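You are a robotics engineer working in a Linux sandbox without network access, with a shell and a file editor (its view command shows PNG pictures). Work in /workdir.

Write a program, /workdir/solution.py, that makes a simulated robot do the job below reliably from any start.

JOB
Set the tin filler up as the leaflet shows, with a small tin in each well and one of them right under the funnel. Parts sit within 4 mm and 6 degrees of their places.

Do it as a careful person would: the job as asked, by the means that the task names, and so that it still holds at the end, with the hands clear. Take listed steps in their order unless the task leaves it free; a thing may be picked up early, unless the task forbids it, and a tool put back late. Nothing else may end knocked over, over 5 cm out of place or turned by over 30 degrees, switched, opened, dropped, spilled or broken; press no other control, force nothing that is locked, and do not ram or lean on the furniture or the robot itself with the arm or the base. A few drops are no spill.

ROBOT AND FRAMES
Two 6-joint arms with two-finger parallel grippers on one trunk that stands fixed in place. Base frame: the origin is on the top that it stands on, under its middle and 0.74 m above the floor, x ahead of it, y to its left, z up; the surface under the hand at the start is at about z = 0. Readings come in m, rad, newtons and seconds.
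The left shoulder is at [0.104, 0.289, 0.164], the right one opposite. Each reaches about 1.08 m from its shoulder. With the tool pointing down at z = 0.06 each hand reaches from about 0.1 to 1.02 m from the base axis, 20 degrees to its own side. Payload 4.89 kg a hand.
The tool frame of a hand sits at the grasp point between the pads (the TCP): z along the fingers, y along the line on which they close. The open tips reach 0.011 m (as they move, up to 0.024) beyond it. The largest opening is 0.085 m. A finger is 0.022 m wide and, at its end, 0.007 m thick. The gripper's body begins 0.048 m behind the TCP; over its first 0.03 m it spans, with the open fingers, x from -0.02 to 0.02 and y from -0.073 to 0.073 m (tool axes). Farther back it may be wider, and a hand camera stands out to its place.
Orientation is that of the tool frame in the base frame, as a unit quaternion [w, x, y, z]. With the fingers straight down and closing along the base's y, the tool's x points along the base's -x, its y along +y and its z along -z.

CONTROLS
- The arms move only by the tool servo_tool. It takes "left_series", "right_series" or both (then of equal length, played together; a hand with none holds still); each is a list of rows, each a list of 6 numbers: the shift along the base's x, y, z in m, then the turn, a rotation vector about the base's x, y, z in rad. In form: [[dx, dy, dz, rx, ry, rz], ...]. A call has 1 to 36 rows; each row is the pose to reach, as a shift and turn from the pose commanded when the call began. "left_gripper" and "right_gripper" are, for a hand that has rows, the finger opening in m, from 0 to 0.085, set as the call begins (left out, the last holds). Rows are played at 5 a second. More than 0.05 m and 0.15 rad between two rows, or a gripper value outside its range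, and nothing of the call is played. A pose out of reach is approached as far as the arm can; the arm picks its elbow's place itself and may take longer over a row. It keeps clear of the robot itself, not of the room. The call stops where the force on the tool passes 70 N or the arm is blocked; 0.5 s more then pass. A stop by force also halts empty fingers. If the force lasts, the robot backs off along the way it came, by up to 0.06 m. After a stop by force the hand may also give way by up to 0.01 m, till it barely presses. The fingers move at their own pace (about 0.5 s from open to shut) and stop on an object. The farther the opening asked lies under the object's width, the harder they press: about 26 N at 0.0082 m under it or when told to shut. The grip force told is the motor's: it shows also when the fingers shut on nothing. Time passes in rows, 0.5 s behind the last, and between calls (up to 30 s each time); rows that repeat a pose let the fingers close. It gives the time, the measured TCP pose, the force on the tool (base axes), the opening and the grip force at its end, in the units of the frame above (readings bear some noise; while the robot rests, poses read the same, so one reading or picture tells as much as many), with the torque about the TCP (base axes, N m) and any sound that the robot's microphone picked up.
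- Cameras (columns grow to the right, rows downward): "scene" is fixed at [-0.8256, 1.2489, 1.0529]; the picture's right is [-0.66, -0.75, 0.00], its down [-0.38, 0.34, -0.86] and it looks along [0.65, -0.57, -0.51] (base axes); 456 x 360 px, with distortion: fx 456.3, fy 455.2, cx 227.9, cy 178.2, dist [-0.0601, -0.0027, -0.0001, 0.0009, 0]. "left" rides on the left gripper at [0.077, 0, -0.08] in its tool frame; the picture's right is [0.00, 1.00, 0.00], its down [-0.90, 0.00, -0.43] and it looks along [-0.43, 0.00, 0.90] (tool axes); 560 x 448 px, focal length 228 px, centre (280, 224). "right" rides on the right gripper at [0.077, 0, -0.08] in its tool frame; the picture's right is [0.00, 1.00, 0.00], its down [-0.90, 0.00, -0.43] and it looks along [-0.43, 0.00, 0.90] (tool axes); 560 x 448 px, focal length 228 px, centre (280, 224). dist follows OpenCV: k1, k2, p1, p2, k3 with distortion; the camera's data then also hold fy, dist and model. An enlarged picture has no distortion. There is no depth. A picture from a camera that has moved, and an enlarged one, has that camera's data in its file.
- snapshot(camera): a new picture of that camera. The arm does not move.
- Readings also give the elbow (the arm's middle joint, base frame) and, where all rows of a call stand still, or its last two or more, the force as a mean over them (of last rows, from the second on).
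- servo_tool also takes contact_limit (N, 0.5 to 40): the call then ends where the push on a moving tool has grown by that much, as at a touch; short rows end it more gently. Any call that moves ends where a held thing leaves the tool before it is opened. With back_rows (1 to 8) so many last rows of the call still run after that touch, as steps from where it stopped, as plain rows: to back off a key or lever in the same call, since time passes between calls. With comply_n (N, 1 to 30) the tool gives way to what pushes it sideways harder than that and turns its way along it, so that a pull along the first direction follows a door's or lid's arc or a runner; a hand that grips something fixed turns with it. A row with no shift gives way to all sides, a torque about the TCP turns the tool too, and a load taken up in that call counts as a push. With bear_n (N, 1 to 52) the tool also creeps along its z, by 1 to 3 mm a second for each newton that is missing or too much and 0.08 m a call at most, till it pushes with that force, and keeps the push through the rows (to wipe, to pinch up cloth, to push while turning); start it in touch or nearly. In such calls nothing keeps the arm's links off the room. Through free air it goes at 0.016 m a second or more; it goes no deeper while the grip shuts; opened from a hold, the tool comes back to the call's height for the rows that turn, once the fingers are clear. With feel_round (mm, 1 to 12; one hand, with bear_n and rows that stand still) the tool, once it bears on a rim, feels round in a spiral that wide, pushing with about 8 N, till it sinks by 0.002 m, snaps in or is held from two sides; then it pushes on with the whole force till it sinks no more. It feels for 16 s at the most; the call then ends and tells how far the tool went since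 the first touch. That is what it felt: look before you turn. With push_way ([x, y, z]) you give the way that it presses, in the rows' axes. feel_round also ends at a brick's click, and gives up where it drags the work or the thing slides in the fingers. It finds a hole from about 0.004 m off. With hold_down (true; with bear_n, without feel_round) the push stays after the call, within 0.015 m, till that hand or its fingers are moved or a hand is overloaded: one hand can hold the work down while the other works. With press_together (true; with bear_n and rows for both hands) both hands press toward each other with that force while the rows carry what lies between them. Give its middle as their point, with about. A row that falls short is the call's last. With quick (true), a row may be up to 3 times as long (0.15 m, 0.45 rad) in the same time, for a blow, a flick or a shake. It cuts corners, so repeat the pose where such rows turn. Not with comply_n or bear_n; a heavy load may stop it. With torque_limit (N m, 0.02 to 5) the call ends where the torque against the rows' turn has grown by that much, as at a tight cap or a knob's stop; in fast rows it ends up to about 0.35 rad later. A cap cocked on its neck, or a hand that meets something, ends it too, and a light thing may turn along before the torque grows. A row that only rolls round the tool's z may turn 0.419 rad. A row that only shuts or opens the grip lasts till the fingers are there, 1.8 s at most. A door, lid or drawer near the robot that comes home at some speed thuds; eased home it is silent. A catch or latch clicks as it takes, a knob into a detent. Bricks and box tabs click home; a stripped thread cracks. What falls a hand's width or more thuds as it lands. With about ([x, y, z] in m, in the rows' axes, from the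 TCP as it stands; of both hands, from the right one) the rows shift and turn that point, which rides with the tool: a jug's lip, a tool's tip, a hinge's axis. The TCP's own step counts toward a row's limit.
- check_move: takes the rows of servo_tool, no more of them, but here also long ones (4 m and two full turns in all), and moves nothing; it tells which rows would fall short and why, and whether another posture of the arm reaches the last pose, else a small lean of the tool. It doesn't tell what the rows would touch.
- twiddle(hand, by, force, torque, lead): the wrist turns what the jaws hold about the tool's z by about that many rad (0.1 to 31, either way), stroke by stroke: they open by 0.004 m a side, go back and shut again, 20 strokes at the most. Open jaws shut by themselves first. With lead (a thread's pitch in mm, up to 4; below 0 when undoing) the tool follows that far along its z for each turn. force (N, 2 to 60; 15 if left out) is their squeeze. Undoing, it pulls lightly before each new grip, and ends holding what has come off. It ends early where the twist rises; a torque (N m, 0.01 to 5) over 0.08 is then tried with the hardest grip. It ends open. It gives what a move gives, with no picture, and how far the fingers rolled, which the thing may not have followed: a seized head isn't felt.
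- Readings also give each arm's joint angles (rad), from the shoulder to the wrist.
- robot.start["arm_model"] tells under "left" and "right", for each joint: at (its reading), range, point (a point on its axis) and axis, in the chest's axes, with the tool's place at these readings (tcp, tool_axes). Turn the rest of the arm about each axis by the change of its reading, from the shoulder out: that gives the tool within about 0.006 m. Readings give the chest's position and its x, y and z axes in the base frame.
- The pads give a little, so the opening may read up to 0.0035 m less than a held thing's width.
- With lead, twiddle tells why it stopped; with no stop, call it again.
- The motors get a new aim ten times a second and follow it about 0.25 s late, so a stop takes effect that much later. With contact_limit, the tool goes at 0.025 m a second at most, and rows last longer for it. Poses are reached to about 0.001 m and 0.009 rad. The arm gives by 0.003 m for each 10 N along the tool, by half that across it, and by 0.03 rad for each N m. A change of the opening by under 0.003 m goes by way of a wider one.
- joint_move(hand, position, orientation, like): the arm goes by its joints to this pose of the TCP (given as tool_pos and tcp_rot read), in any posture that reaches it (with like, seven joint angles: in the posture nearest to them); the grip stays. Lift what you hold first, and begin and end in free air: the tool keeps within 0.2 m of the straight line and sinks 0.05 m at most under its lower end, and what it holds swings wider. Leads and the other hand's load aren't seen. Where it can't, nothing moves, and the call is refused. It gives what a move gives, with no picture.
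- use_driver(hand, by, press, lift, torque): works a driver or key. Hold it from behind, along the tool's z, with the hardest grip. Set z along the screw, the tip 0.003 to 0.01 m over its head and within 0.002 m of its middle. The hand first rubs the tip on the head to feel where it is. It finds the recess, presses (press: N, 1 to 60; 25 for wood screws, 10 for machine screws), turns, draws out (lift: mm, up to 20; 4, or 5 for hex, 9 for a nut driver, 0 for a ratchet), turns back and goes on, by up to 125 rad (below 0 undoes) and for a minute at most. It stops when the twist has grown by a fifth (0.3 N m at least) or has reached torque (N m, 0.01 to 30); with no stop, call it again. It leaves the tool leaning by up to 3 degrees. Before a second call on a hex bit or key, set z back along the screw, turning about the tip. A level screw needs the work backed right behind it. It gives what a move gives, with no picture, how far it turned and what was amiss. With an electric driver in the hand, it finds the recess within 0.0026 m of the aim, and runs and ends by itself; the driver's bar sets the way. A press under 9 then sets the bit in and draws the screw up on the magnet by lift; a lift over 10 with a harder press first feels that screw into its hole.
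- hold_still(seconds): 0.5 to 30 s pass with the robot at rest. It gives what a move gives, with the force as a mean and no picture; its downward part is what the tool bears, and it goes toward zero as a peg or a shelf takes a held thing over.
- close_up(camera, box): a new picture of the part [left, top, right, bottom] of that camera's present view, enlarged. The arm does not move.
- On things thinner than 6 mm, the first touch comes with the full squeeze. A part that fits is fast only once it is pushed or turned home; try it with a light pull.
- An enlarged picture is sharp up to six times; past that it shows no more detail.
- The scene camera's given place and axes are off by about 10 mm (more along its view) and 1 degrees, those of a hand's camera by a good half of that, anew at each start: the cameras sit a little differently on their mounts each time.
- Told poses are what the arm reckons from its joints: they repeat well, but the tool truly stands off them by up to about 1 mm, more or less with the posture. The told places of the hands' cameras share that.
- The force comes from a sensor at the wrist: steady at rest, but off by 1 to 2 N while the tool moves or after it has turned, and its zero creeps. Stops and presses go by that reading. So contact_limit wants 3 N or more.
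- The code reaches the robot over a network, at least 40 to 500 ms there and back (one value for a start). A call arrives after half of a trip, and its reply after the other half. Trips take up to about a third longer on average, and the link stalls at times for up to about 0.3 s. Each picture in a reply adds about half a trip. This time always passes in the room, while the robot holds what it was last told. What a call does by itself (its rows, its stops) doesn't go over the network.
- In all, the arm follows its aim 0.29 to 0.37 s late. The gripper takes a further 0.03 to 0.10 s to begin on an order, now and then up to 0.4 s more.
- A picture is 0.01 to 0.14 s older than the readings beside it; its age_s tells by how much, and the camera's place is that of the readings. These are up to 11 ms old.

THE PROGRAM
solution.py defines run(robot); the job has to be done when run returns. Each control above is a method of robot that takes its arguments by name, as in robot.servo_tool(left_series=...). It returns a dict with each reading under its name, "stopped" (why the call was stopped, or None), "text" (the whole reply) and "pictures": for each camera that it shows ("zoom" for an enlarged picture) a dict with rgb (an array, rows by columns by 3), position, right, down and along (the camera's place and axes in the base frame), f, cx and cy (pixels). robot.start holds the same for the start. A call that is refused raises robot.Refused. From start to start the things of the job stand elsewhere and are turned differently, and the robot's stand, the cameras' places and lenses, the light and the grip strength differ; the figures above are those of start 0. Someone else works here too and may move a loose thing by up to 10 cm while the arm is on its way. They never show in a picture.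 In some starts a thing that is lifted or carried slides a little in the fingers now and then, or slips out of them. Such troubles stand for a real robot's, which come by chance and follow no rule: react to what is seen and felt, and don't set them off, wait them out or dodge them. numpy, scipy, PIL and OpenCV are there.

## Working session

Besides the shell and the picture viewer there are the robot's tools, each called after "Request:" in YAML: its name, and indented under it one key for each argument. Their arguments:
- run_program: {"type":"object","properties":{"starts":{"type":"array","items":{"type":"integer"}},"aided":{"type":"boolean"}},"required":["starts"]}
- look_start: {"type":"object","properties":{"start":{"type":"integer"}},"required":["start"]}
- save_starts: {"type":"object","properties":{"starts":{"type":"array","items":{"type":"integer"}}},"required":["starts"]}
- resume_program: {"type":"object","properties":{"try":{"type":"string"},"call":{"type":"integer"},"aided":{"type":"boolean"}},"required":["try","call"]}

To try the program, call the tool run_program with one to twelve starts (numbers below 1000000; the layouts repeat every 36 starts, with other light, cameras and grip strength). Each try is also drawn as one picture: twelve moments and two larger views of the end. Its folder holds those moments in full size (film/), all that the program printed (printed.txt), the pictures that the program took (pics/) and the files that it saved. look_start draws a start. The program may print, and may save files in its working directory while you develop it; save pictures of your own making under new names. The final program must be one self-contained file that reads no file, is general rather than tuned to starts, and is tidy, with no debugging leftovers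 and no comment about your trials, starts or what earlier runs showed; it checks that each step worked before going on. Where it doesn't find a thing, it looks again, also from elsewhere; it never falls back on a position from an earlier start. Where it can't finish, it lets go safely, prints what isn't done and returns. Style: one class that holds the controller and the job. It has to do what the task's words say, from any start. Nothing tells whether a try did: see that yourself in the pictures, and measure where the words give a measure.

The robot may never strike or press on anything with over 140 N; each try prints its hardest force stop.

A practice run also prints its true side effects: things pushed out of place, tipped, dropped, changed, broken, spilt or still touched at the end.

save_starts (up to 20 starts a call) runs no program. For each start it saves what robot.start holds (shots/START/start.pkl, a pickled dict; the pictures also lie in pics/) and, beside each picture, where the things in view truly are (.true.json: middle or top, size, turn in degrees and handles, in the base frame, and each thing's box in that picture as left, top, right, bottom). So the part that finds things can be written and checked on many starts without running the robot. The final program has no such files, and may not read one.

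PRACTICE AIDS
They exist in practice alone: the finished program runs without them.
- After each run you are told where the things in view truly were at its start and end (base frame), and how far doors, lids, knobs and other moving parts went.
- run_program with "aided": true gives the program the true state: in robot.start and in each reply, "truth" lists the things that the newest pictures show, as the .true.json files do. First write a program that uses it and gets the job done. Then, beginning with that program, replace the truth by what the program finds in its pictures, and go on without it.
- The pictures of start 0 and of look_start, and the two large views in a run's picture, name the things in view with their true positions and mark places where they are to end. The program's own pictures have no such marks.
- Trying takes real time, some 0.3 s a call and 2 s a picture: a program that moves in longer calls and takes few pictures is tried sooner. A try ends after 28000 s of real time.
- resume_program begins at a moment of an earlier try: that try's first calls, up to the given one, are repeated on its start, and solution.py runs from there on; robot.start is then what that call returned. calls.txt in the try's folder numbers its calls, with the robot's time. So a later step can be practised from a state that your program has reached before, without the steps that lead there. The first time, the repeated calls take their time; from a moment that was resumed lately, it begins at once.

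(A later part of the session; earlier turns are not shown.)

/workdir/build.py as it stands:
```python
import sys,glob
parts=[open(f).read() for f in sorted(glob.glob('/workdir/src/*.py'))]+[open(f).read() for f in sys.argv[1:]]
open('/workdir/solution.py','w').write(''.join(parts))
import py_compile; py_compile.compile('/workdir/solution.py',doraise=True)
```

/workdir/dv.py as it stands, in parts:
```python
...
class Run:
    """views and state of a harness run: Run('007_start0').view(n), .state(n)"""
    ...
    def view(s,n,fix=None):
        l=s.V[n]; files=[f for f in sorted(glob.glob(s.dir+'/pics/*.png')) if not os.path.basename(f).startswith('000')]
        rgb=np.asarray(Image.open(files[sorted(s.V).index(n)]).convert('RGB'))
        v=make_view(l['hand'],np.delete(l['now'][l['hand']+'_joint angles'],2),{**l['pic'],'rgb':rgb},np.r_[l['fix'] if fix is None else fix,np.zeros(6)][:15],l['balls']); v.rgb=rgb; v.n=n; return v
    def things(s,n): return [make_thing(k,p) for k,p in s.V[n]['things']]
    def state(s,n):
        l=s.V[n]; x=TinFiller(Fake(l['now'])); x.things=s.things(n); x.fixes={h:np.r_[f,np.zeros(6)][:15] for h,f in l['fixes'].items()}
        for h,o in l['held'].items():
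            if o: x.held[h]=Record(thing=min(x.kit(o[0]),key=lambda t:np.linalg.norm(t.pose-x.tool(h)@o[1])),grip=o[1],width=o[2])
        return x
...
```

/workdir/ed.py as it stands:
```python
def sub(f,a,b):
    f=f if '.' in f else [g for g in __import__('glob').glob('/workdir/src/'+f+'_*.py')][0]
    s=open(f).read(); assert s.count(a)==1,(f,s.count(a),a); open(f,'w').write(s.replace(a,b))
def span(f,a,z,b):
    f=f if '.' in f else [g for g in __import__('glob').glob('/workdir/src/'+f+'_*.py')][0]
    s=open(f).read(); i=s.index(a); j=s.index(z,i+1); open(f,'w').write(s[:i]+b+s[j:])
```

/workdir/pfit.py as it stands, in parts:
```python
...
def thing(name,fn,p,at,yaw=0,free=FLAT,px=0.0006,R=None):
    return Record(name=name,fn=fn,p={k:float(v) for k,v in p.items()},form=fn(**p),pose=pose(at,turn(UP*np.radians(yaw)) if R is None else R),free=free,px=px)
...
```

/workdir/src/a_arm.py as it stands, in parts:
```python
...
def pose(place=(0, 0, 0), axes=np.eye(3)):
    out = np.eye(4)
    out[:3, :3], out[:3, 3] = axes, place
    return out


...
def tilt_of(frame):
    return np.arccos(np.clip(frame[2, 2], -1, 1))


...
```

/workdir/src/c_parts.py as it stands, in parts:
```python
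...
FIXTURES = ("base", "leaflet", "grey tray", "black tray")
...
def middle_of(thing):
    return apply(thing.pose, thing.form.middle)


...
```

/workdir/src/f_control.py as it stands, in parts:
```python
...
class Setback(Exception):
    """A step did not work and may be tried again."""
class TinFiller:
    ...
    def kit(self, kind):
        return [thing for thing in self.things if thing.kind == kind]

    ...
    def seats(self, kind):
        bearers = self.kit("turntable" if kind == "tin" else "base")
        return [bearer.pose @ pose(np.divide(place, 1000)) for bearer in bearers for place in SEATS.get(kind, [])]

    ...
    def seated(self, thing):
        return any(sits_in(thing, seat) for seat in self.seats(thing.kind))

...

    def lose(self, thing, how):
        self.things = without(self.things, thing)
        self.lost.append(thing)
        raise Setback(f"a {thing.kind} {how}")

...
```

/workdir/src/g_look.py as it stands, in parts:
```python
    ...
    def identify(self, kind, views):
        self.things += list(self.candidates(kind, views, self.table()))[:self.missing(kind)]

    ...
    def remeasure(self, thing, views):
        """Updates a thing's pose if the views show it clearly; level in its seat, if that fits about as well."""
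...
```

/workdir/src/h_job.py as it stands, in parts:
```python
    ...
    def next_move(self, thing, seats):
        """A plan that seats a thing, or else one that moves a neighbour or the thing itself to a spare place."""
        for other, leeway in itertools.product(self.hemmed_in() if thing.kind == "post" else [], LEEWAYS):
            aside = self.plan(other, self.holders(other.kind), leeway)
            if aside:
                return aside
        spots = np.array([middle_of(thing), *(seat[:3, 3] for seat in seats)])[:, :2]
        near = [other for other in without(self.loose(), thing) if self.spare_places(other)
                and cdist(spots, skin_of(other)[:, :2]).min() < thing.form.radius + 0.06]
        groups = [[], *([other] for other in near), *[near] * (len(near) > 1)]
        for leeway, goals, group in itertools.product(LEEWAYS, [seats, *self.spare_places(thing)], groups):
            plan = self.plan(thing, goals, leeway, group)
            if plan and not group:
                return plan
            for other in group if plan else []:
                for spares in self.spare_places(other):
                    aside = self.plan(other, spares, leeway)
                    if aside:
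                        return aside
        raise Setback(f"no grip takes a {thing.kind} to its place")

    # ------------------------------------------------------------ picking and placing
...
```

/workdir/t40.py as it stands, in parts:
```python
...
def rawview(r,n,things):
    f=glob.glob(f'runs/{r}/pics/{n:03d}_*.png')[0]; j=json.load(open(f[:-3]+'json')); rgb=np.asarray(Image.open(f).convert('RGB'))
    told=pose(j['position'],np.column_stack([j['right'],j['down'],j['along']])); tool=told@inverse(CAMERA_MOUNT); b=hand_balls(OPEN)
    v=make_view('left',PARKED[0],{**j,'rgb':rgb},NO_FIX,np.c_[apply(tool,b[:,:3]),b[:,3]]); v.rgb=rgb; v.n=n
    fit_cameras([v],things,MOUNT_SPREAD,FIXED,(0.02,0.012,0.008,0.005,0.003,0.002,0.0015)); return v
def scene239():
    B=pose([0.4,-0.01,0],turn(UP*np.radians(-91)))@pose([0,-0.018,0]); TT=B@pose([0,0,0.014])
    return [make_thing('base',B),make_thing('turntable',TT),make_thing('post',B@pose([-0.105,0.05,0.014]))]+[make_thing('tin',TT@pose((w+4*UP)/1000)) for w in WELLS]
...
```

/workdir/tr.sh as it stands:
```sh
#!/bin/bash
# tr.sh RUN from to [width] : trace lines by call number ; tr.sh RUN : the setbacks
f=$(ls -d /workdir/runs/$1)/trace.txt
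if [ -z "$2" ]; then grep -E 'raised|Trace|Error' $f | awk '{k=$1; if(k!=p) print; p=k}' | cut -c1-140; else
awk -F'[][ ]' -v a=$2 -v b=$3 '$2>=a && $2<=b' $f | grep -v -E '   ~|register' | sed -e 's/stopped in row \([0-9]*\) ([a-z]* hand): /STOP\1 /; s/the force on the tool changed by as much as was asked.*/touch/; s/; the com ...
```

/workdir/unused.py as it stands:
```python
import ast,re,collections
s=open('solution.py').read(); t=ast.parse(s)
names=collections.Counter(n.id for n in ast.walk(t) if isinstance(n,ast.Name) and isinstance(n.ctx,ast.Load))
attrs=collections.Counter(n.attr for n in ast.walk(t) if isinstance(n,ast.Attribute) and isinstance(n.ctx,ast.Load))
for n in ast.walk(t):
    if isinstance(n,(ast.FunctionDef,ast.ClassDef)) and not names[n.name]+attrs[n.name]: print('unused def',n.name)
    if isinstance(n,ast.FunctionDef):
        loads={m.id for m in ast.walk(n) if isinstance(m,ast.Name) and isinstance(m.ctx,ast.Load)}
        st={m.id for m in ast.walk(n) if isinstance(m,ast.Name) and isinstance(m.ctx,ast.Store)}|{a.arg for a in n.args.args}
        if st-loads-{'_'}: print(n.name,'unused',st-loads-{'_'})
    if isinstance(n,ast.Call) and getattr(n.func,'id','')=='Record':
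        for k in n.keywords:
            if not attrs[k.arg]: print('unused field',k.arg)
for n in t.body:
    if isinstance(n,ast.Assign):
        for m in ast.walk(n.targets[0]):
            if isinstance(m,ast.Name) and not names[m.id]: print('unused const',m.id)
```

```bash
cd /workdir; ./tr.sh 029_start239 | cut -c1-60 | tr '\n' ';' | sed "s/do_step raised Setback('no grip takes a tin[^;]*/NG/g"; echo; ./tr.sh 029_start239 0 110 190 | grep -v -E '\] \. |travel|rise|confirm' | grep -v -E 'plan .* none' | head -30;  ./tr.sh 029_start239 0 600 150 | grep -E 'plan .*take|refit post|search' | awk 'NR>9' | awk '!s[$3 $4 $NF]++' | head -20
```

```text
[172 991s c262] travel raised Setback("a pose is out of the ;[192 1062s c411] NG;[201 1095s c430] NG;[214 1142s c449] NG;[226 1181s c468] NG;[243 1232s c488] NG;[253 1261s c501] NG;[264 1292s c517] NG;[273 1316s c533] NG;[282 1355s c549] NG;[292 1384s c565] NG;[303 1417s c579] lose raised Setback('a tin is not where it ;[326 1475s c610] NG;[337 1505s c625] NG;[346 1535s c641] NG;[356 1563s c658] NG;[364 1592s c674] NG;[374 1617s c688] NG;[382 1643s c700] NG;[392 1667s c711] lose raised Setback('a tin is not where it ;
[0 0s] survey
[44 691s] refit base [4, 5, 8, 9] sup 0.47 share 12.12 moved [0. 0.1 0. ] err[-1.2 -0. 1.2] T0.0/0 Y-91.0/-91.0
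[44 691s] refit base [4, 5, 8, 9] sup 0.39 share 12.88 moved [0. -0. 0.] err[-1.3 -0.1 1.2] T0.0/0 Y89.0/-91.0
[44 691s] mounts [-1.4 -2.9 -3.4 -0.7 6.5 9.5 0. 0. 0. 0. 0. 0. 0. 0. 0. ] [7.7 -5.7 10.8 -0.4 -0.9 -1.6 0. 0. 0. 0. 0. 0. 0. 0. 0. ]
[44 691s] search leaflet ['0.56@[622.6 -216.8 132.2]T63', '0.39@[622.5 -227.9 132.2]T63', '0.34@[621.8 -328.6 132.2]T63', '0.29@[12.8 205.3 132.2]T63', '0.28@[624. -8.8 132.2]T63']
[44 691s] identify leaflet ['0.56 err[-26.4 0.2 -0.8] T62.5/0 Y-0.4/-90.0']
[44 691s] search grey tray ['0.37@[363.7 284.9 44.8]T0', '0.18@[364.1 -295.6 44.8]T0', '0.18@[364. -295.6 44.8]T0', '0.18@[363.5 285.1 44.8]T0', '0.10@[396.3 314. 44.8]T0']
[44 691s] identify grey tray ['0.37 err[-1.3 -0.1 -0.2] T0.0/0 Y-90.0/-90.0']
[44 691s] search black tray ['0.32@[364.1 -295.7 6. ]T0', '0.32@[364.1 -295.7 6. ]T0', '0.19@[307. -295.7 6. ]T0', '0.18@[334.3 -325.6 6. ]T0', '0.17@[393.6 -325.6 6. ]T0']
[44 691s] identify black tray ['0.32 err[-0.9 -0.7 -0. ] T0.0/0 Y90.1/-90.0']
[44 691s] search turntable ['0.15@[383.4 -7.9 27.3]T6', '0.08@[409.5 33.1 27.4]T2', '0.07@[332.4 -9.2 25. ]T0', '0.05@[358.1 -566.1 23. ]T0', '0.05@[366.8 -566.8 23. ]T0']
[44 691s] identify turntable []
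[58 752s] mounts [-1.2 -3.1 -2.6 0.3 6.3 8. 0.1 -0.3 0.7 0.4 -0. -0.7 1. 1.3 -0. ] [6.9 -6.1 10.8 -1.3 0.4 -0.1 -0.1 0.3 0.2 0.8 1.1 -1.3 0.6 0.5 -0. ]
[58 752s] search bridge ['0.38@[364.6 355.6 22.8]T1', '0.33@[364.6 355.7 21.9]T3', '0.27@[364.5 355.3 24.6]T3', '0.26@[364.6 355.2 24.6]T3', '0.22@[364.5 355.4 24.4]T3']
[58 752s] identify bridge ['0.38 err[-0.4 0.6 -0.2] T1.5/0 Y-0.1/0.0']
[58 752s] search tin ['0.33@[358.5 33.7 7. ]T1', '0.28@[354.8 -53.3 8.9]T5', '0.17@[433.1 -7.7 24. ]T0', '0.13@[134.4 278.4 12.1]T13', '0.10@[90.9 357.1 10. ]T0']
[58 752s] identify tin ['0.33 err[-0.5 -0.3 -21. ] T1.1/0', '0.28 err[-1.2 -0.3 -19.1] T5.2/0', '0.17 err[1.1 3.3 -4. ] T0.0/0']
[58 752s] search funnel ['0.47@[495.7 179.3 57.7]T0', '0.14@[286.5 -516.2 33.8]T65', '0.14@[121.3 379.9 38.6]T94', '0.12@[406.3 483.6 38.4]T96', '0.10@[438.6 -99.5 31.1]T69']
[58 752s] identify funnel ['0.47 err[-0.3 0.3 -0.3] T0.1/0']
[58 752s] search plunger ['0.41@[164.5 282. 29.5]T90', '0.17@[112.2 269. 28.4]T88', '0.14@[406. -90.1 20.2]T70', '0.11@[340.5 -59.6 46.7]T133', '0.11@[262. -559.3 44.1]T122']
[58 752s] identify plunger ['0.41 err[-0.5 -0. 0.5] T90.2/90']
[58 752s] search post ['0.16@[104. 336.6 55.4]T1', '0.14@[430.4 481.5 49.9]T5', '0.13@[81.3 -341.3 55. ]T1', '0.13@[405.9 463.4 54.3]T5', '0.11@[101.5 -337.5 56.1]T2']
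[58 752s] identify post []
[58 752s] find turntable
[58 752s] survey
[97 836s] search turntable ['0.33@[382.1 -9.9 37. ]T0', '0.19@[382.1 -9.9 37. ]T0', '0.16@[381.5 -9.2 29.2]T5', '-0.07@[35.1 -431.2 26.5]T4', '-0.08@[-1.7 -520.1 27. ]T0']
[102 860s] refit turntable [100, 102] sup 0.28 share 1.86 moved [-0.1 0. 0. ] err[-0. 0.2 0. ] T0.0/0 Y28.9/29.0
[102 860s] find post
[102 860s] survey
[97 836s] search turntable ['0.33@[382.1 -9.9 37. ]T0', '0.19@[382.1 -9.9 37. ]T0', '0.16@[381.5 -9.2 29.2]T5', '-0.07@[35.1 -431.2 26.5]T4', '-0.08@[
[142 914s] search post ['0.34@[431.6 -90.6 40.8]T72', '0.34@[431.6 -90.6 40.8]T72', '0.32@[431.9 -76.2 36.4]T108', '0.26@[431.3 -87.3 40.8]T108', '0.1
[146 951s] refit post [144, 146] sup 0.42 share 1.87 moved [0. 0.5 0.3] err[-0.4 0.9 0.1] T71.9/72
[185 1039s] refit post [183, 185] sup 0.50 share 1.66 moved [0.3 -0. 0. ] err[0.5 0.1 -0.1] T0.1/0
[197 1078s] refit post [193, 195, 197] sup 0.36 share 2.43 moved [0.2 0.2 -0.1] err[0.7 0.3 -0.1] T0.6/0
[208 1117s] refit post [203, 205, 208] sup 0.37 share 2.45 moved [-0.6 -0.3 0.1] err[0.4 0.1 0.1] T0.0/0
[220 1158s] refit post [216, 218, 220] sup 0.41 share 2.36 moved [-0.1 0.1 0.2] err[0.1 -0.1 0.2] T0.2/0
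[311 1431s] search tin ['0.47@[356.5 -52.2 28. ]T0', '0.44@[359. 33.9 28. ]T0', '0.41@[356.5 -52.2 28. ]T0', '0.39@[359. 33.9 28. ]T0', '0.18@[363.2 3
[321 1457s] refit post [317, 319, 321] sup 0.39 share 2.45 moved [0.4 0.3 0.1] err[0.5 0.6 0.1] T0.5/0
[332 1488s] refit post [328, 330, 332] sup 0.41 share 2.36 moved [-0.4 -0. 0.1] err[0.1 0. 0.1] T0.3/0
[400 1683s] search tin ['0.43@[356.8 -52.2 28. ]T0', '0.38@[356.8 -52.2 28. ]T0', '0.25@[360.3 -53.3 23.5]T168', '0.22@[184.6 112.4 21.7]T23', '0.22@[
[412 1717s] refit post [410, 412] sup 0.42 share 1.95 moved [0. -0.6 -0.4] err[-0.4 0.3 -0.3] T71.8/72
[412 1717s] plan post 1 0.0 [] right 1.48 0.016 take [431.1 -117.1 69.5] [0.1 4.5 -8.9] put [429.6 -134.4 99.1] [0.1 7.1 -7.1]
[448 1809s] plan bridge 1 0.0 [] left 1.69 0.078 take [364.4 355.9 31.8] [-0. -0.4 -10. ] put [431.7 -10.5 111.9] [0. 0. -10.]
[476 1882s] plan funnel 1 0.0 [] left 0.38 0.056 take [496. 179.1 94.7] [0. 0. -10.] put [431.7 -10.5 142. ] [0. 0. -10.]
[503 1938s] plan plunger 1 0.0 [] right 3.64 0.024 take [115.3 269.9 41.6] [2.6 0.6 -9.6] put [419.8 -13.5 183.3] [9.4 2.3 -2.6]
```

```bash
cd /workdir && cat > e5.py <<'EOF'
from ed import *
sub('h','''        raise Setback(f"no grip takes a {thing.kind} to its place")
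''','''        return self.lose(thing, "offers no grip that takes it to its place")
''')
sub('f','''    def lose(self, thing, how):
''','''    def lose(self, thing, how):
        """Forgets a thing's pose, so that it is searched for anew, and breaks the step off."""
''')
EOF
python3 e5.py; cat > t45.py <<'EOF'
from t40 import *
R=Run('029_start239')
if sys.argv[1]=='a':
    x=R.state(412); th=scene239(); p=min(x.kit('post'),key=lambda t:t.pose[1,3]); x.clearing=[np.array([0.415+a,-0.295+b,0.005]) for a,b in ((-0.04,0),(0.02,0.04),(0.02,-0.04))]
    for ns in ([456,457],[459,461,463]):
        p.pose=x.seats('post')[1]; V=[rawview('027_start239',n,th) for n in ns]
        print(ns,x.remeasure(p,V),np.degrees(tilt_of(p.pose)).round(),middle_of(p),x.seated(p))
    for _ in range(2):
        pl=x.next_move(p,x.seats('post')[1:]); print(pl.thing.kind,pl.hand,pl.take[:3,3],pl.take[:3,2],'->',pl.goal[:3,3],np.degrees(tilt_of(pl.goal))); pl.thing.pose=pl.goal
else:
    x=R.state(100); ns=[n for n in R.V if n<=44]; V=[R.view(n,x.fixes[R.V[n]['hand']]) for n in ns]
    x.things=[t for t in x.things if t.kind in FIXTURES]; x.lost=[x.things[0]]
    for k in ('turntable','bridge','tin','funnel','plunger','post'):
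        x.identify(k,V); print(k,[(middle_of(t).round(3).tolist(),x.seated(t)) for t in x.kit(k)])
EOF
export OMP_NUM_THREADS=1 OPENBLAS_NUM_THREADS=1; timeout 500 python3 t45.py b > v/c0.txt 2>&1 & timeout 500 python3 t45.py a; wait; cat v/c0.txt
```

```text
[456, 457] True 180.0 [ 0.4302 -0.1159  0.0642] False
[459, 461, 463] True 180.0 [ 0.4299 -0.1168  0.0647] False
post right [ 0.4415 -0.1342  0.1025] [-0.48    0.7252 -0.4937] -> [ 0.4691 -0.2971  0.013 ] 89.99999999999999
post right [ 0.417  -0.355   0.0337] [ 0.3346  0.3716 -0.866 ] -> [ 0.43   -0.1154  0.014 ] 3.306651113363206e-06
turntable [([0.382, -0.01, 0.037], True)]
bridge [([0.365, 0.356, 0.023], False)]
tin [([0.432, -0.011, 0.028], True), ([0.356, -0.052, 0.028], True), ([0.359, 0.033, 0.028], True)]
funnel [([0.496, 0.179, 0.058], False)]
plunger [([0.165, 0.282, 0.029], False)]
post [([0.433, 0.095, 0.065], True)]
```

```bash
cd /workdir && python3 build.py && python3 unused.py && awk 'length>120 {print FNR": "$0}' solution.py; grep -c -i -E 'pickle|truth|open\(' solution.py; cp solution.py solution_030.py
```

```text
unused def run
unused def __init__
0
```

Request:
run_program:
  starts: [244,245,246,247,248,249,250]

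```text
start 244: the program ran to its end; ended at 940 s after 391 calls; force stops 0; side effects: none; picture: runs/030_start244/film.png
truly, at the start (base frame, m): filler base middle [0.339, -0.078, 0.018], turned -1.0 degrees; turntable middle [0.365, -0.345, 0.028], turned -65.0 degrees; small tin middle [0.136, -0.2, 0.01], turned 1.0 degrees; small tin middle [0.09, -0.291, 0.01], turned 73.0 degrees; small tin middle [0.223, -0.417, 0.015], turned -90.0 degrees; filler post middle [0.207, 0.233, 0.056], turned -91.0 degrees; filler post middle [0.206, 0.173, 0.056], turned -91.0 degrees; funnel bridge middle [0.319, 0.316, 0.023], turned -1.0 degrees; dropping funnel middle [0.407, 0.195, 0.06], turned -91.0 degrees; plunger middle [0.077, 0.253, 0.029], turned -41.0 degrees; pink sock middle [0.565, 0.159, 0.016], its own corners (two of the hem, then the upper outer ends) [[0.634, 0.148, 0.01], [0.527, 0.139, 0.049], [0.608, 0.157, 0.002], [0.609, 0.102, 0.009]], the middle of its top edge [0.561, 0.202, 0.001], 40% lying open; filler leaflet middle [0.59, -0.255, 0.133], turned -90.0 degrees; black parts tray middle [0.315, -0.345, 0.006], turned -90.0 degrees; grey parts tray middle [0.318, 0.246, 0.045], turned -91.0 degrees
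truly, at the end (base frame, m): filler base middle [0.339, -0.078, 0.018], turned -1.0 degrees; turntable middle [0.339, -0.096, 0.037], turned -1.0 degrees; small tin middle [0.34, -0.046, 0.028], turned 31.0 degrees; small tin middle [0.295, -0.12, 0.028], turned 133.0 degrees; small tin middle [0.381, -0.122, 0.028], turned -16.0 degrees; filler post middle [0.234, -0.045, 0.065], turned -114.0 degrees; filler post middle [0.444, -0.048, 0.065], turned -124.0 degrees; funnel bridge middle [0.339, -0.046, 0.104], turned -1.0 degrees; dropping funnel middle [0.339, -0.047, 0.105], turned -130.0 degrees; plunger middle [0.34, -0.046, 0.132], turned 59.0 degrees
truly, parts that move: door lever turns from 0 (shut) to 40 (open) degrees: -0 at the start, -0 to -0 on the way, -0 at the end
The tin filler is set up.

start 245: the program ran to its end; ended at 660 s after 320 calls; force stops 0; side effects: none; picture: runs/030_start245/film.png
truly, at the start (base frame, m): filler base middle [0.344, 0.09, 0.018], turned -94.0 degrees; turntable middle [0.415, -0.195, 0.028], turned -65.0 degrees; small tin middle [0.273, -0.267, 0.015], turned -90.0 degrees; filler post middle [0.25, 0.376, 0.056], turned -91.0 degrees; filler post middle [0.249, 0.316, 0.056], turned -91.0 degrees; funnel bridge middle [0.276, 0.479, 0.021], turned 0.0 degrees; dropping funnel middle [0.51, 0.245, 0.03], turned 44.0 degrees; filler leaflet middle [0.64, -0.105, 0.133], turned -90.0 degrees; pink sock middle [0.547, 0.601, 0.011], its own corners (two of the hem, then the upper outer ends) [[0.469, 0.563, 0.003], [0.573, 0.598, 0.019], [0.566, 0.584, 0.002], [0.55, 0.603, 0.001]], the middle of its top edge [0.549, 0.682, 0.005], 45% lying open; pink sock middle [0.615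, 0.308, 0.016], its own corners (two of the hem, then the upper outer ends) [[0.684, 0.298, 0.01], [0.577, 0.288, 0.049], [0.658, 0.307, 0.002], [0.659, 0.252, 0.009]], the middle of its top edge [0.611, 0.352, 0.001], 40% lying open; grey parts tray middle [0.36, 0.39, 0.045], turned -91.0 degrees; cream muslin middle [0.33, 0.604, 0.017], its own corners [[0.439, 0.57, 0.001], [0.339, 0.588, 0.001], [0.252, 0.687, 0.002], [0.359, 0.556, 0.051]], 24% lying open; black parts tray middle [0.365, -0.195, 0.006], turned -90.0 degrees
truly, at the end (base frame, m): filler base middle [0.344, 0.09, 0.018], turned -94.0 degrees; turntable middle [0.327, 0.091, 0.037], turned 26.0 degrees; small tin middle [0.299, 0.049, 0.028], turned 95.0 degrees; small tin middle [0.377, 0.088, 0.028], turned 69.0 degrees; small tin middle [0.305, 0.136, 0.028], turned -48.0 degrees; filler post middle [0.369, -0.017, 0.065], turned -155.0 degrees; filler post middle [0.383, 0.192, 0.065], turned -108.0 degrees; funnel bridge middle [0.376, 0.087, 0.104], turned -94.0 degrees; dropping funnel middle [0.376, 0.088, 0.105], turned -4.0 degrees; plunger middle [0.376, 0.088, 0.132], turned -126.0 degrees
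The tin filler is set up.

start 246: the program ran to its end; ended at 777 s after 360 calls; force stops 0; side effects: none; picture: runs/030_start246/film.png
truly, at the start (base frame, m): filler base middle [0.33, 0.011, 0.018], turned -175.0 degrees; turntable middle [0.416, -0.301, 0.028], turned -66.0 degrees; small tin middle [0.276, -0.226, 0.015], turned -91.0 degrees; small tin middle [0.273, -0.37, 0.015], turned -91.0 degrees; filler post middle [0.285, 0.277, 0.056], turned -91.0 degrees; filler post middle [0.284, 0.217, 0.056], turned -91.0 degrees; funnel bridge middle [0.396, 0.36, 0.023], turned -1.0 degrees; dropping funnel middle [0.485, 0.239, 0.06], turned -91.0 degrees; plunger middle [0.173, 0.275, 0.029], turned 36.0 degrees; filler leaflet middle [0.646, -0.291, 0.133], turned -89.0 degrees; pink sock middle [0.615, 0.209, 0.016], its own corners (two of the hem, then the upper outer ends) [[0.684, 0.198, 0.01], [0.577, 0.189, 0.049], [0.658, 0.207, 0.002], [0.659, 0.152, 0.009]], the middle of its top edge [0.611, 0.253, 0.001], 40% lying open; grey parts tray middle [0.395, 0.29, 0.045], turned -91.0 degrees; black parts tray middle [0.366, -0.3, 0.006], turned -91.0 degrees; green face cloth middle [0.33, -0.525, 0.031], its own corners [[0.356, -0.48, 0.003], [0.256, -0.492, 0.003], [0.268, -0.575, 0.003], [0.434, -0.518, 0.005]], 18% lying open; pink sock middle [0.547, 0.502, 0.011], its own corners (two of the hem, then the upper outer ends) [[0.469, 0.464, 0.003], [0.572, 0.498, 0.019], [0.566, 0.484, 0.002], [0.55, 0.504, 0.001]], the middle of its top edge [0.549, 0.582, 0.005], 45% lying open
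truly, at the end (base frame, m): filler base middle [0.33, 0.011, 0.018], turned -175.0 degrees; turntable middle [0.329, 0.029, 0.037], turned -55.0 degrees; small tin middle [0.334, -0.021, 0.028], turned -71.0 degrees; small tin middle [0.37, 0.057, 0.028], turned -30.0 degrees; small tin middle [0.284, 0.05, 0.028], turned -26.0 degrees; filler post middle [0.228, -0.03, 0.065], turned -104.0 degrees; filler post middle [0.437, -0.012, 0.065], turned -116.0 degrees; funnel bridge middle [0.333, -0.021, 0.104], turned 5.0 degrees; dropping funnel middle [0.333, -0.021, 0.105], turned -131.0 degrees; plunger middle [0.333, -0.022, 0.132], turned 50.0 degrees
The tin filler is set up.

start 247: the program ran to its end; ended at 836 s after 364 calls; force stops 0; side effects: none; picture: runs/030_start247/film.png
truly, at the start (base frame, m): filler base middle [0.377, 0.058, 0.018], turned -87.0 degrees; turntable middle [0.416, -0.24, 0.028], turned -68.0 degrees; small tin middle [0.119, -0.215, 0.01], turned 12.0 degrees; small tin middle [0.274, -0.234, 0.015], turned -93.0 degrees; small tin middle [0.271, -0.306, 0.015], turned -93.0 degrees; filler post middle [0.255, 0.32, 0.056], turned -90.0 degrees; filler post middle [0.255, 0.26, 0.056], turned -90.0 degrees; funnel bridge middle [0.365, 0.405, 0.023], turned 0.0 degrees; dropping funnel middle [0.455, 0.285, 0.06], turned -90.0 degrees; filler leaflet middle [0.64, -0.155, 0.133], turned -90.0 degrees; pink sock middle [0.615, 0.258, 0.016], its own corners (two of the hem, then the upper outer ends) [[0.684, 0.248, 0.01], [0.577, 0.238, 0.049], [0.658, 0.257, 0.002], [0.659, 0.202, 0.009]], the middle of its top edge [0.611, 0.302, 0.001], 40% lying open; grey parts tray middle [0.365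, 0.335, 0.045], turned -90.0 degrees; black parts tray middle [0.366, -0.238, 0.006], turned -93.0 degrees; pink sock middle [0.547, 0.551, 0.011], its own corners (two of the hem, then the upper outer ends) [[0.469, 0.513, 0.003], [0.573, 0.548, 0.019], [0.566, 0.534, 0.002], [0.55, 0.553, 0.001]], the middle of its top edge [0.549, 0.632, 0.005], 45% lying open; cream muslin middle [0.33, 0.554, 0.017], its own corners [[0.439, 0.52, 0.001], [0.339, 0.538, 0.001], [0.252, 0.637, 0.002], [0.359, 0.506, 0.051]], 24% lying open
truly, at the end (base frame, m): filler base middle [0.377, 0.058, 0.018], turned -87.0 degrees; turntable middle [0.359, 0.058, 0.037], turned -87.0 degrees; small tin middle [0.409, 0.06, 0.028], turned 61.0 degrees; small tin middle [0.337, 0.013, 0.028], turned -75.0 degrees; small tin middle [0.332, 0.099, 0.028], turned -60.0 degrees; filler post middle [0.415, -0.045, 0.065], turned -145.0 degrees; filler post middle [0.403, 0.165, 0.065], turned -113.0 degrees; funnel bridge middle [0.409, 0.06, 0.104], turned -87.0 degrees; dropping funnel middle [0.409, 0.06, 0.105], turned -120.0 degrees; plunger middle [0.409, 0.06, 0.132], turned 109.0 degrees
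Setback: a turntable slipped out of the fingers
The tin filler is set up.

start 248: the program ran to its end; ended at 905 s after 394 calls; force stops 0; side effects: none; picture: runs/030_start248/film.png
truly, at the start (base frame, m): filler base middle [0.349, -0.017, 0.018], turned -94.0 degrees; turntable middle [0.415, -0.295, 0.028], turned -65.0 degrees; small tin middle [0.155, -0.179, 0.01], turned -2.0 degrees; small tin middle [0.112, -0.27, 0.01], turned -150.0 degrees; small tin middle [0.273, -0.367, 0.015], turned -90.0 degrees; funnel bridge middle [0.382, 0.367, 0.023], turned -3.0 degrees; dropping funnel middle [0.465, 0.242, 0.06], turned -93.0 degrees; plunger middle [0.36, 0.248, 0.065], turned -93.0 degrees; filler leaflet middle [0.647, -0.219, 0.133], turned -91.0 degrees; pink sock middle [0.615, 0.208, 0.016], its own corners (two of the hem, then the upper outer ends) [[0.684, 0.198, 0.01], [0.577, 0.188, 0.049], [0.658, 0.207, 0.002], [0.659, 0.152, 0.009]], the middle of its top edge [0.611, 0.252, 0.001], 40% lying open; grey parts tray middle [0.378, 0.297, 0.045], turned -93.0 degrees; pink sock middle [0.547, 0.501, 0.011], its own corners (two of the hem, then the upper outer ends) [[0.469, 0.463, 0.003], [0.573, 0.498, 0.019], [0.566, 0.484, 0.002], [0.55, 0.503, 0.001]], the middle of its top edge [0.549, 0.582, 0.005], 45% lying open; black parts tray middle [0.365, -0.295, 0.006], turned -90.0 degrees
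truly, at the end (base frame, m): filler base middle [0.349, -0.017, 0.018], turned -94.0 degrees; turntable middle [0.332, -0.015, 0.037], turned 26.0 degrees; small tin middle [0.304, -0.057, 0.028], turned 25.0 degrees; small tin middle [0.381, -0.019, 0.028], turned -108.0 degrees; small tin middle [0.309, 0.03, 0.028], turned -33.0 degrees; filler post middle [0.374, -0.123, 0.065], turned -128.0 degrees; filler post middle [0.388, 0.086, 0.065], turned -107.0 degrees; funnel bridge middle [0.382, -0.019, 0.104], turned -93.0 degrees; dropping funnel middle [0.381, -0.02, 0.105], turned -114.0 degrees; plunger middle [0.381, -0.019, 0.132], turned -127.0 degrees
truly, parts that move: white mailer left outer wall turns from 90 (shut) to 0 (open) degrees: -0 at the start, -0 to -0 on the way, -0 at the end; white mailer left inner wall turns from 90 (shut) to 0 (open) degrees: 0 at the start, 0 to 0 on the way, 0 at the end; white mailer left front ear turns from 90 (shut) to 0 (open) degrees: -0 at the start, -0 to -0 on the way, -0 at the end; white mailer back wall turns from 90 (shut) to 0 (open) degrees: -0 at the start, -0 to -0 on the way, -0 at the end; white mailer front wall turns from 90 (shut) to 0 (open) degrees: 0 at the start, 0 to 0 on the way, 0 at the end; white mailer right outer wall turns from 90 (shut) to 0 (open) degrees: -0 at the start, -0 to -0 on the way, -0 at the end; white mailer right inner wall turns from 90 (shut) to 0 (open) degrees: 0 at the start, 0 to 0 on the way, 0 at the end; white mailer right front ear turns from 90 (shut) to 0 (open) degrees: -0 at the start, -0 to -0 on the way, -0 at the end
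Setback: a tin slipped out of the fingers
Setback: a funnel slipped out of the fingers
The tin filler is set up.

start 249: the program ran to its end; ended at 714 s after 329 calls; force stops 0; side effects: none; picture: runs/030_start249/film.png
truly, at the start (base frame, m): filler base middle [0.357, 0.081, 0.018], turned -87.0 degrees; turntable middle [0.399, -0.215, 0.028], turned -60.0 degrees; small tin middle [0.258, -0.227, 0.015], turned -85.0 degrees; small tin middle [0.264, -0.299, 0.015], turned -85.0 degrees; filler post middle [0.263, 0.374, 0.056], turned -93.0 degrees; filler post middle [0.259, 0.314, 0.056], turned -93.0 degrees; funnel bridge middle [0.187, 0.405, 0.012], turned -86.0 degrees; dropping funnel middle [0.46, 0.328, 0.06], turned -93.0 degrees; plunger middle [0.334, 0.481, 0.034], turned 44.0 degrees; filler leaflet middle [0.631, -0.137, 0.133], turned -91.0 degrees; black parts tray middle [0.349, -0.219, 0.006], turned -85.0 degrees; pink sock middle [0.615, 0.308, 0.016], its own corners (two of the hem, then the upper outer ends) [[0.684, 0.298, 0.01], [0.577, 0.288, 0.049], [0.658, 0.307, 0.002], [0.659, 0.252, 0.009]], the middle of its top edge [0.611, 0.352, 0.001], 40% lying open; grey parts tray middle [0.373, 0.383, 0.045], turned -93.0 degrees; green face cloth middle [0.329, -0.425, 0.031], its own corners [[0.356, -0.38, 0.003], [0.256, -0.392, 0.003], [0.268, -0.475, 0.003], [0.434, -0.418, 0.005]], 18% lying open; pink sock middle [0.547, 0.601, 0.011], its own corners (two of the hem, then the upper outer ends) [[0.469, 0.563, 0.003], [0.573, 0.598, 0.019], [0.566, 0.584, 0.002], [0.55, 0.603, 0.001]], the middle of its top edge [0.549, 0.682, 0.005], 45% lying open
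truly, at the end (base frame, m): filler base middle [0.357, 0.081, 0.018], turned -87.0 degrees; turntable middle [0.339, 0.08, 0.037], turned 33.0 degrees; small tin middle [0.316, 0.036, 0.028], turned -154.0 degrees; small tin middle [0.389, 0.082, 0.028], turned -53.0 degrees; small tin middle [0.312, 0.122, 0.028], turned -53.0 degrees; filler post middle [0.394, -0.023, 0.065], turned -161.0 degrees; filler post middle [0.384, 0.187, 0.065], turned -99.0 degrees; funnel bridge middle [0.388, 0.082, 0.104], turned -87.0 degrees; dropping funnel middle [0.389, 0.081, 0.105], turned -136.0 degrees; plunger middle [0.389, 0.082, 0.132], turned -54.0 degrees
The tin filler is set up.

start 250: the program ran to its end; ended at 713 s after 346 calls; force stops 0; side effects: none; picture: runs/030_start250/film.png
truly, at the start (base frame, m): filler base middle [0.355, 0.095, 0.018], turned -90.0 degrees; turntable middle [0.415, -0.195, 0.028], turned -65.0 degrees; small tin middle [0.168, -0.138, 0.01], turned -156.0 degrees; small tin middle [0.273, -0.195, 0.015], turned -90.0 degrees; small tin middle [0.152, -0.221, 0.01], turned -2.0 degrees; filler post middle [0.273, 0.391, 0.056], turned -96.0 degrees; filler post middle [0.267, 0.331, 0.056], turned -96.0 degrees; funnel bridge middle [0.392, 0.464, 0.023], turned -6.0 degrees; dropping funnel middle [0.468, 0.335, 0.06], turned -96.0 degrees; filler leaflet middle [0.64, -0.105, 0.133], turned -90.0 degrees; pink sock middle [0.615, 0.308, 0.016], its own corners (two of the hem, then the upper outer ends) [[0.684, 0.298, 0.01], [0.577, 0.288, 0.049], [0.658, 0.307, 0.002], [0.659, 0.252, 0.009]], the middle of its top edge [0.611, 0.352, 0.001], 40% lying open; pink sock middle [0.547,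 0.601, 0.011], its own corners (two of the hem, then the upper outer ends) [[0.469, 0.563, 0.003], [0.573, 0.598, 0.019], [0.566, 0.584, 0.002], [0.55, 0.603, 0.001]], the middle of its top edge [0.549, 0.682, 0.005], 45% lying open; black parts tray middle [0.365, -0.195, 0.006], turned -90.0 degrees; grey parts tray middle [0.384, 0.394, 0.045], turned -96.0 degrees; door lever middle [0.772, 0.811, 0.281], turned to -0.0 degrees (shut 0.0, open 40.0); cream muslin middle [0.33, 0.604, 0.017], its own corners [[0.439, 0.57, 0.001], [0.339, 0.588, 0.001], [0.252, 0.687, 0.002], [0.359, 0.556, 0.051]], 24% lying open
truly, at the end (base frame, m): filler base middle [0.355, 0.095, 0.018], turned -90.0 degrees; turntable middle [0.337, 0.095, 0.037], turned -90.0 degrees; small tin middle [0.313, 0.052, 0.028], turned -124.0 degrees; small tin middle [0.387, 0.095, 0.028], turned -60.0 degrees; small tin middle [0.313, 0.138, 0.028], turned 43.0 degrees; filler post middle [0.387, -0.01, 0.065], turned 122.0 degrees; filler post middle [0.387, 0.2, 0.065], turned -106.0 degrees; funnel bridge middle [0.387, 0.095, 0.104], turned -90.0 degrees; dropping funnel middle [0.387, 0.095, 0.105], turned -135.0 degrees; plunger middle [0.387, 0.095, 0.132], turned 171.0 degrees
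truly, parts that move: door lever turns from 0 (shut) to 40 (open) degrees: -0 at the start, -0 to -0 on the way, -0 at the end
The tin filler is set up.
```

```bash
cd /workdir && cmp solution.py solution_030.py && echo same && wc solution.py && ls runs | tail -10
```

```text
same
 1726 11616 94820 solution.py
027_start243
028_start241
029_start239
030_start244
030_start245
030_start246
030_start247
030_start248
030_start249
030_start250
```

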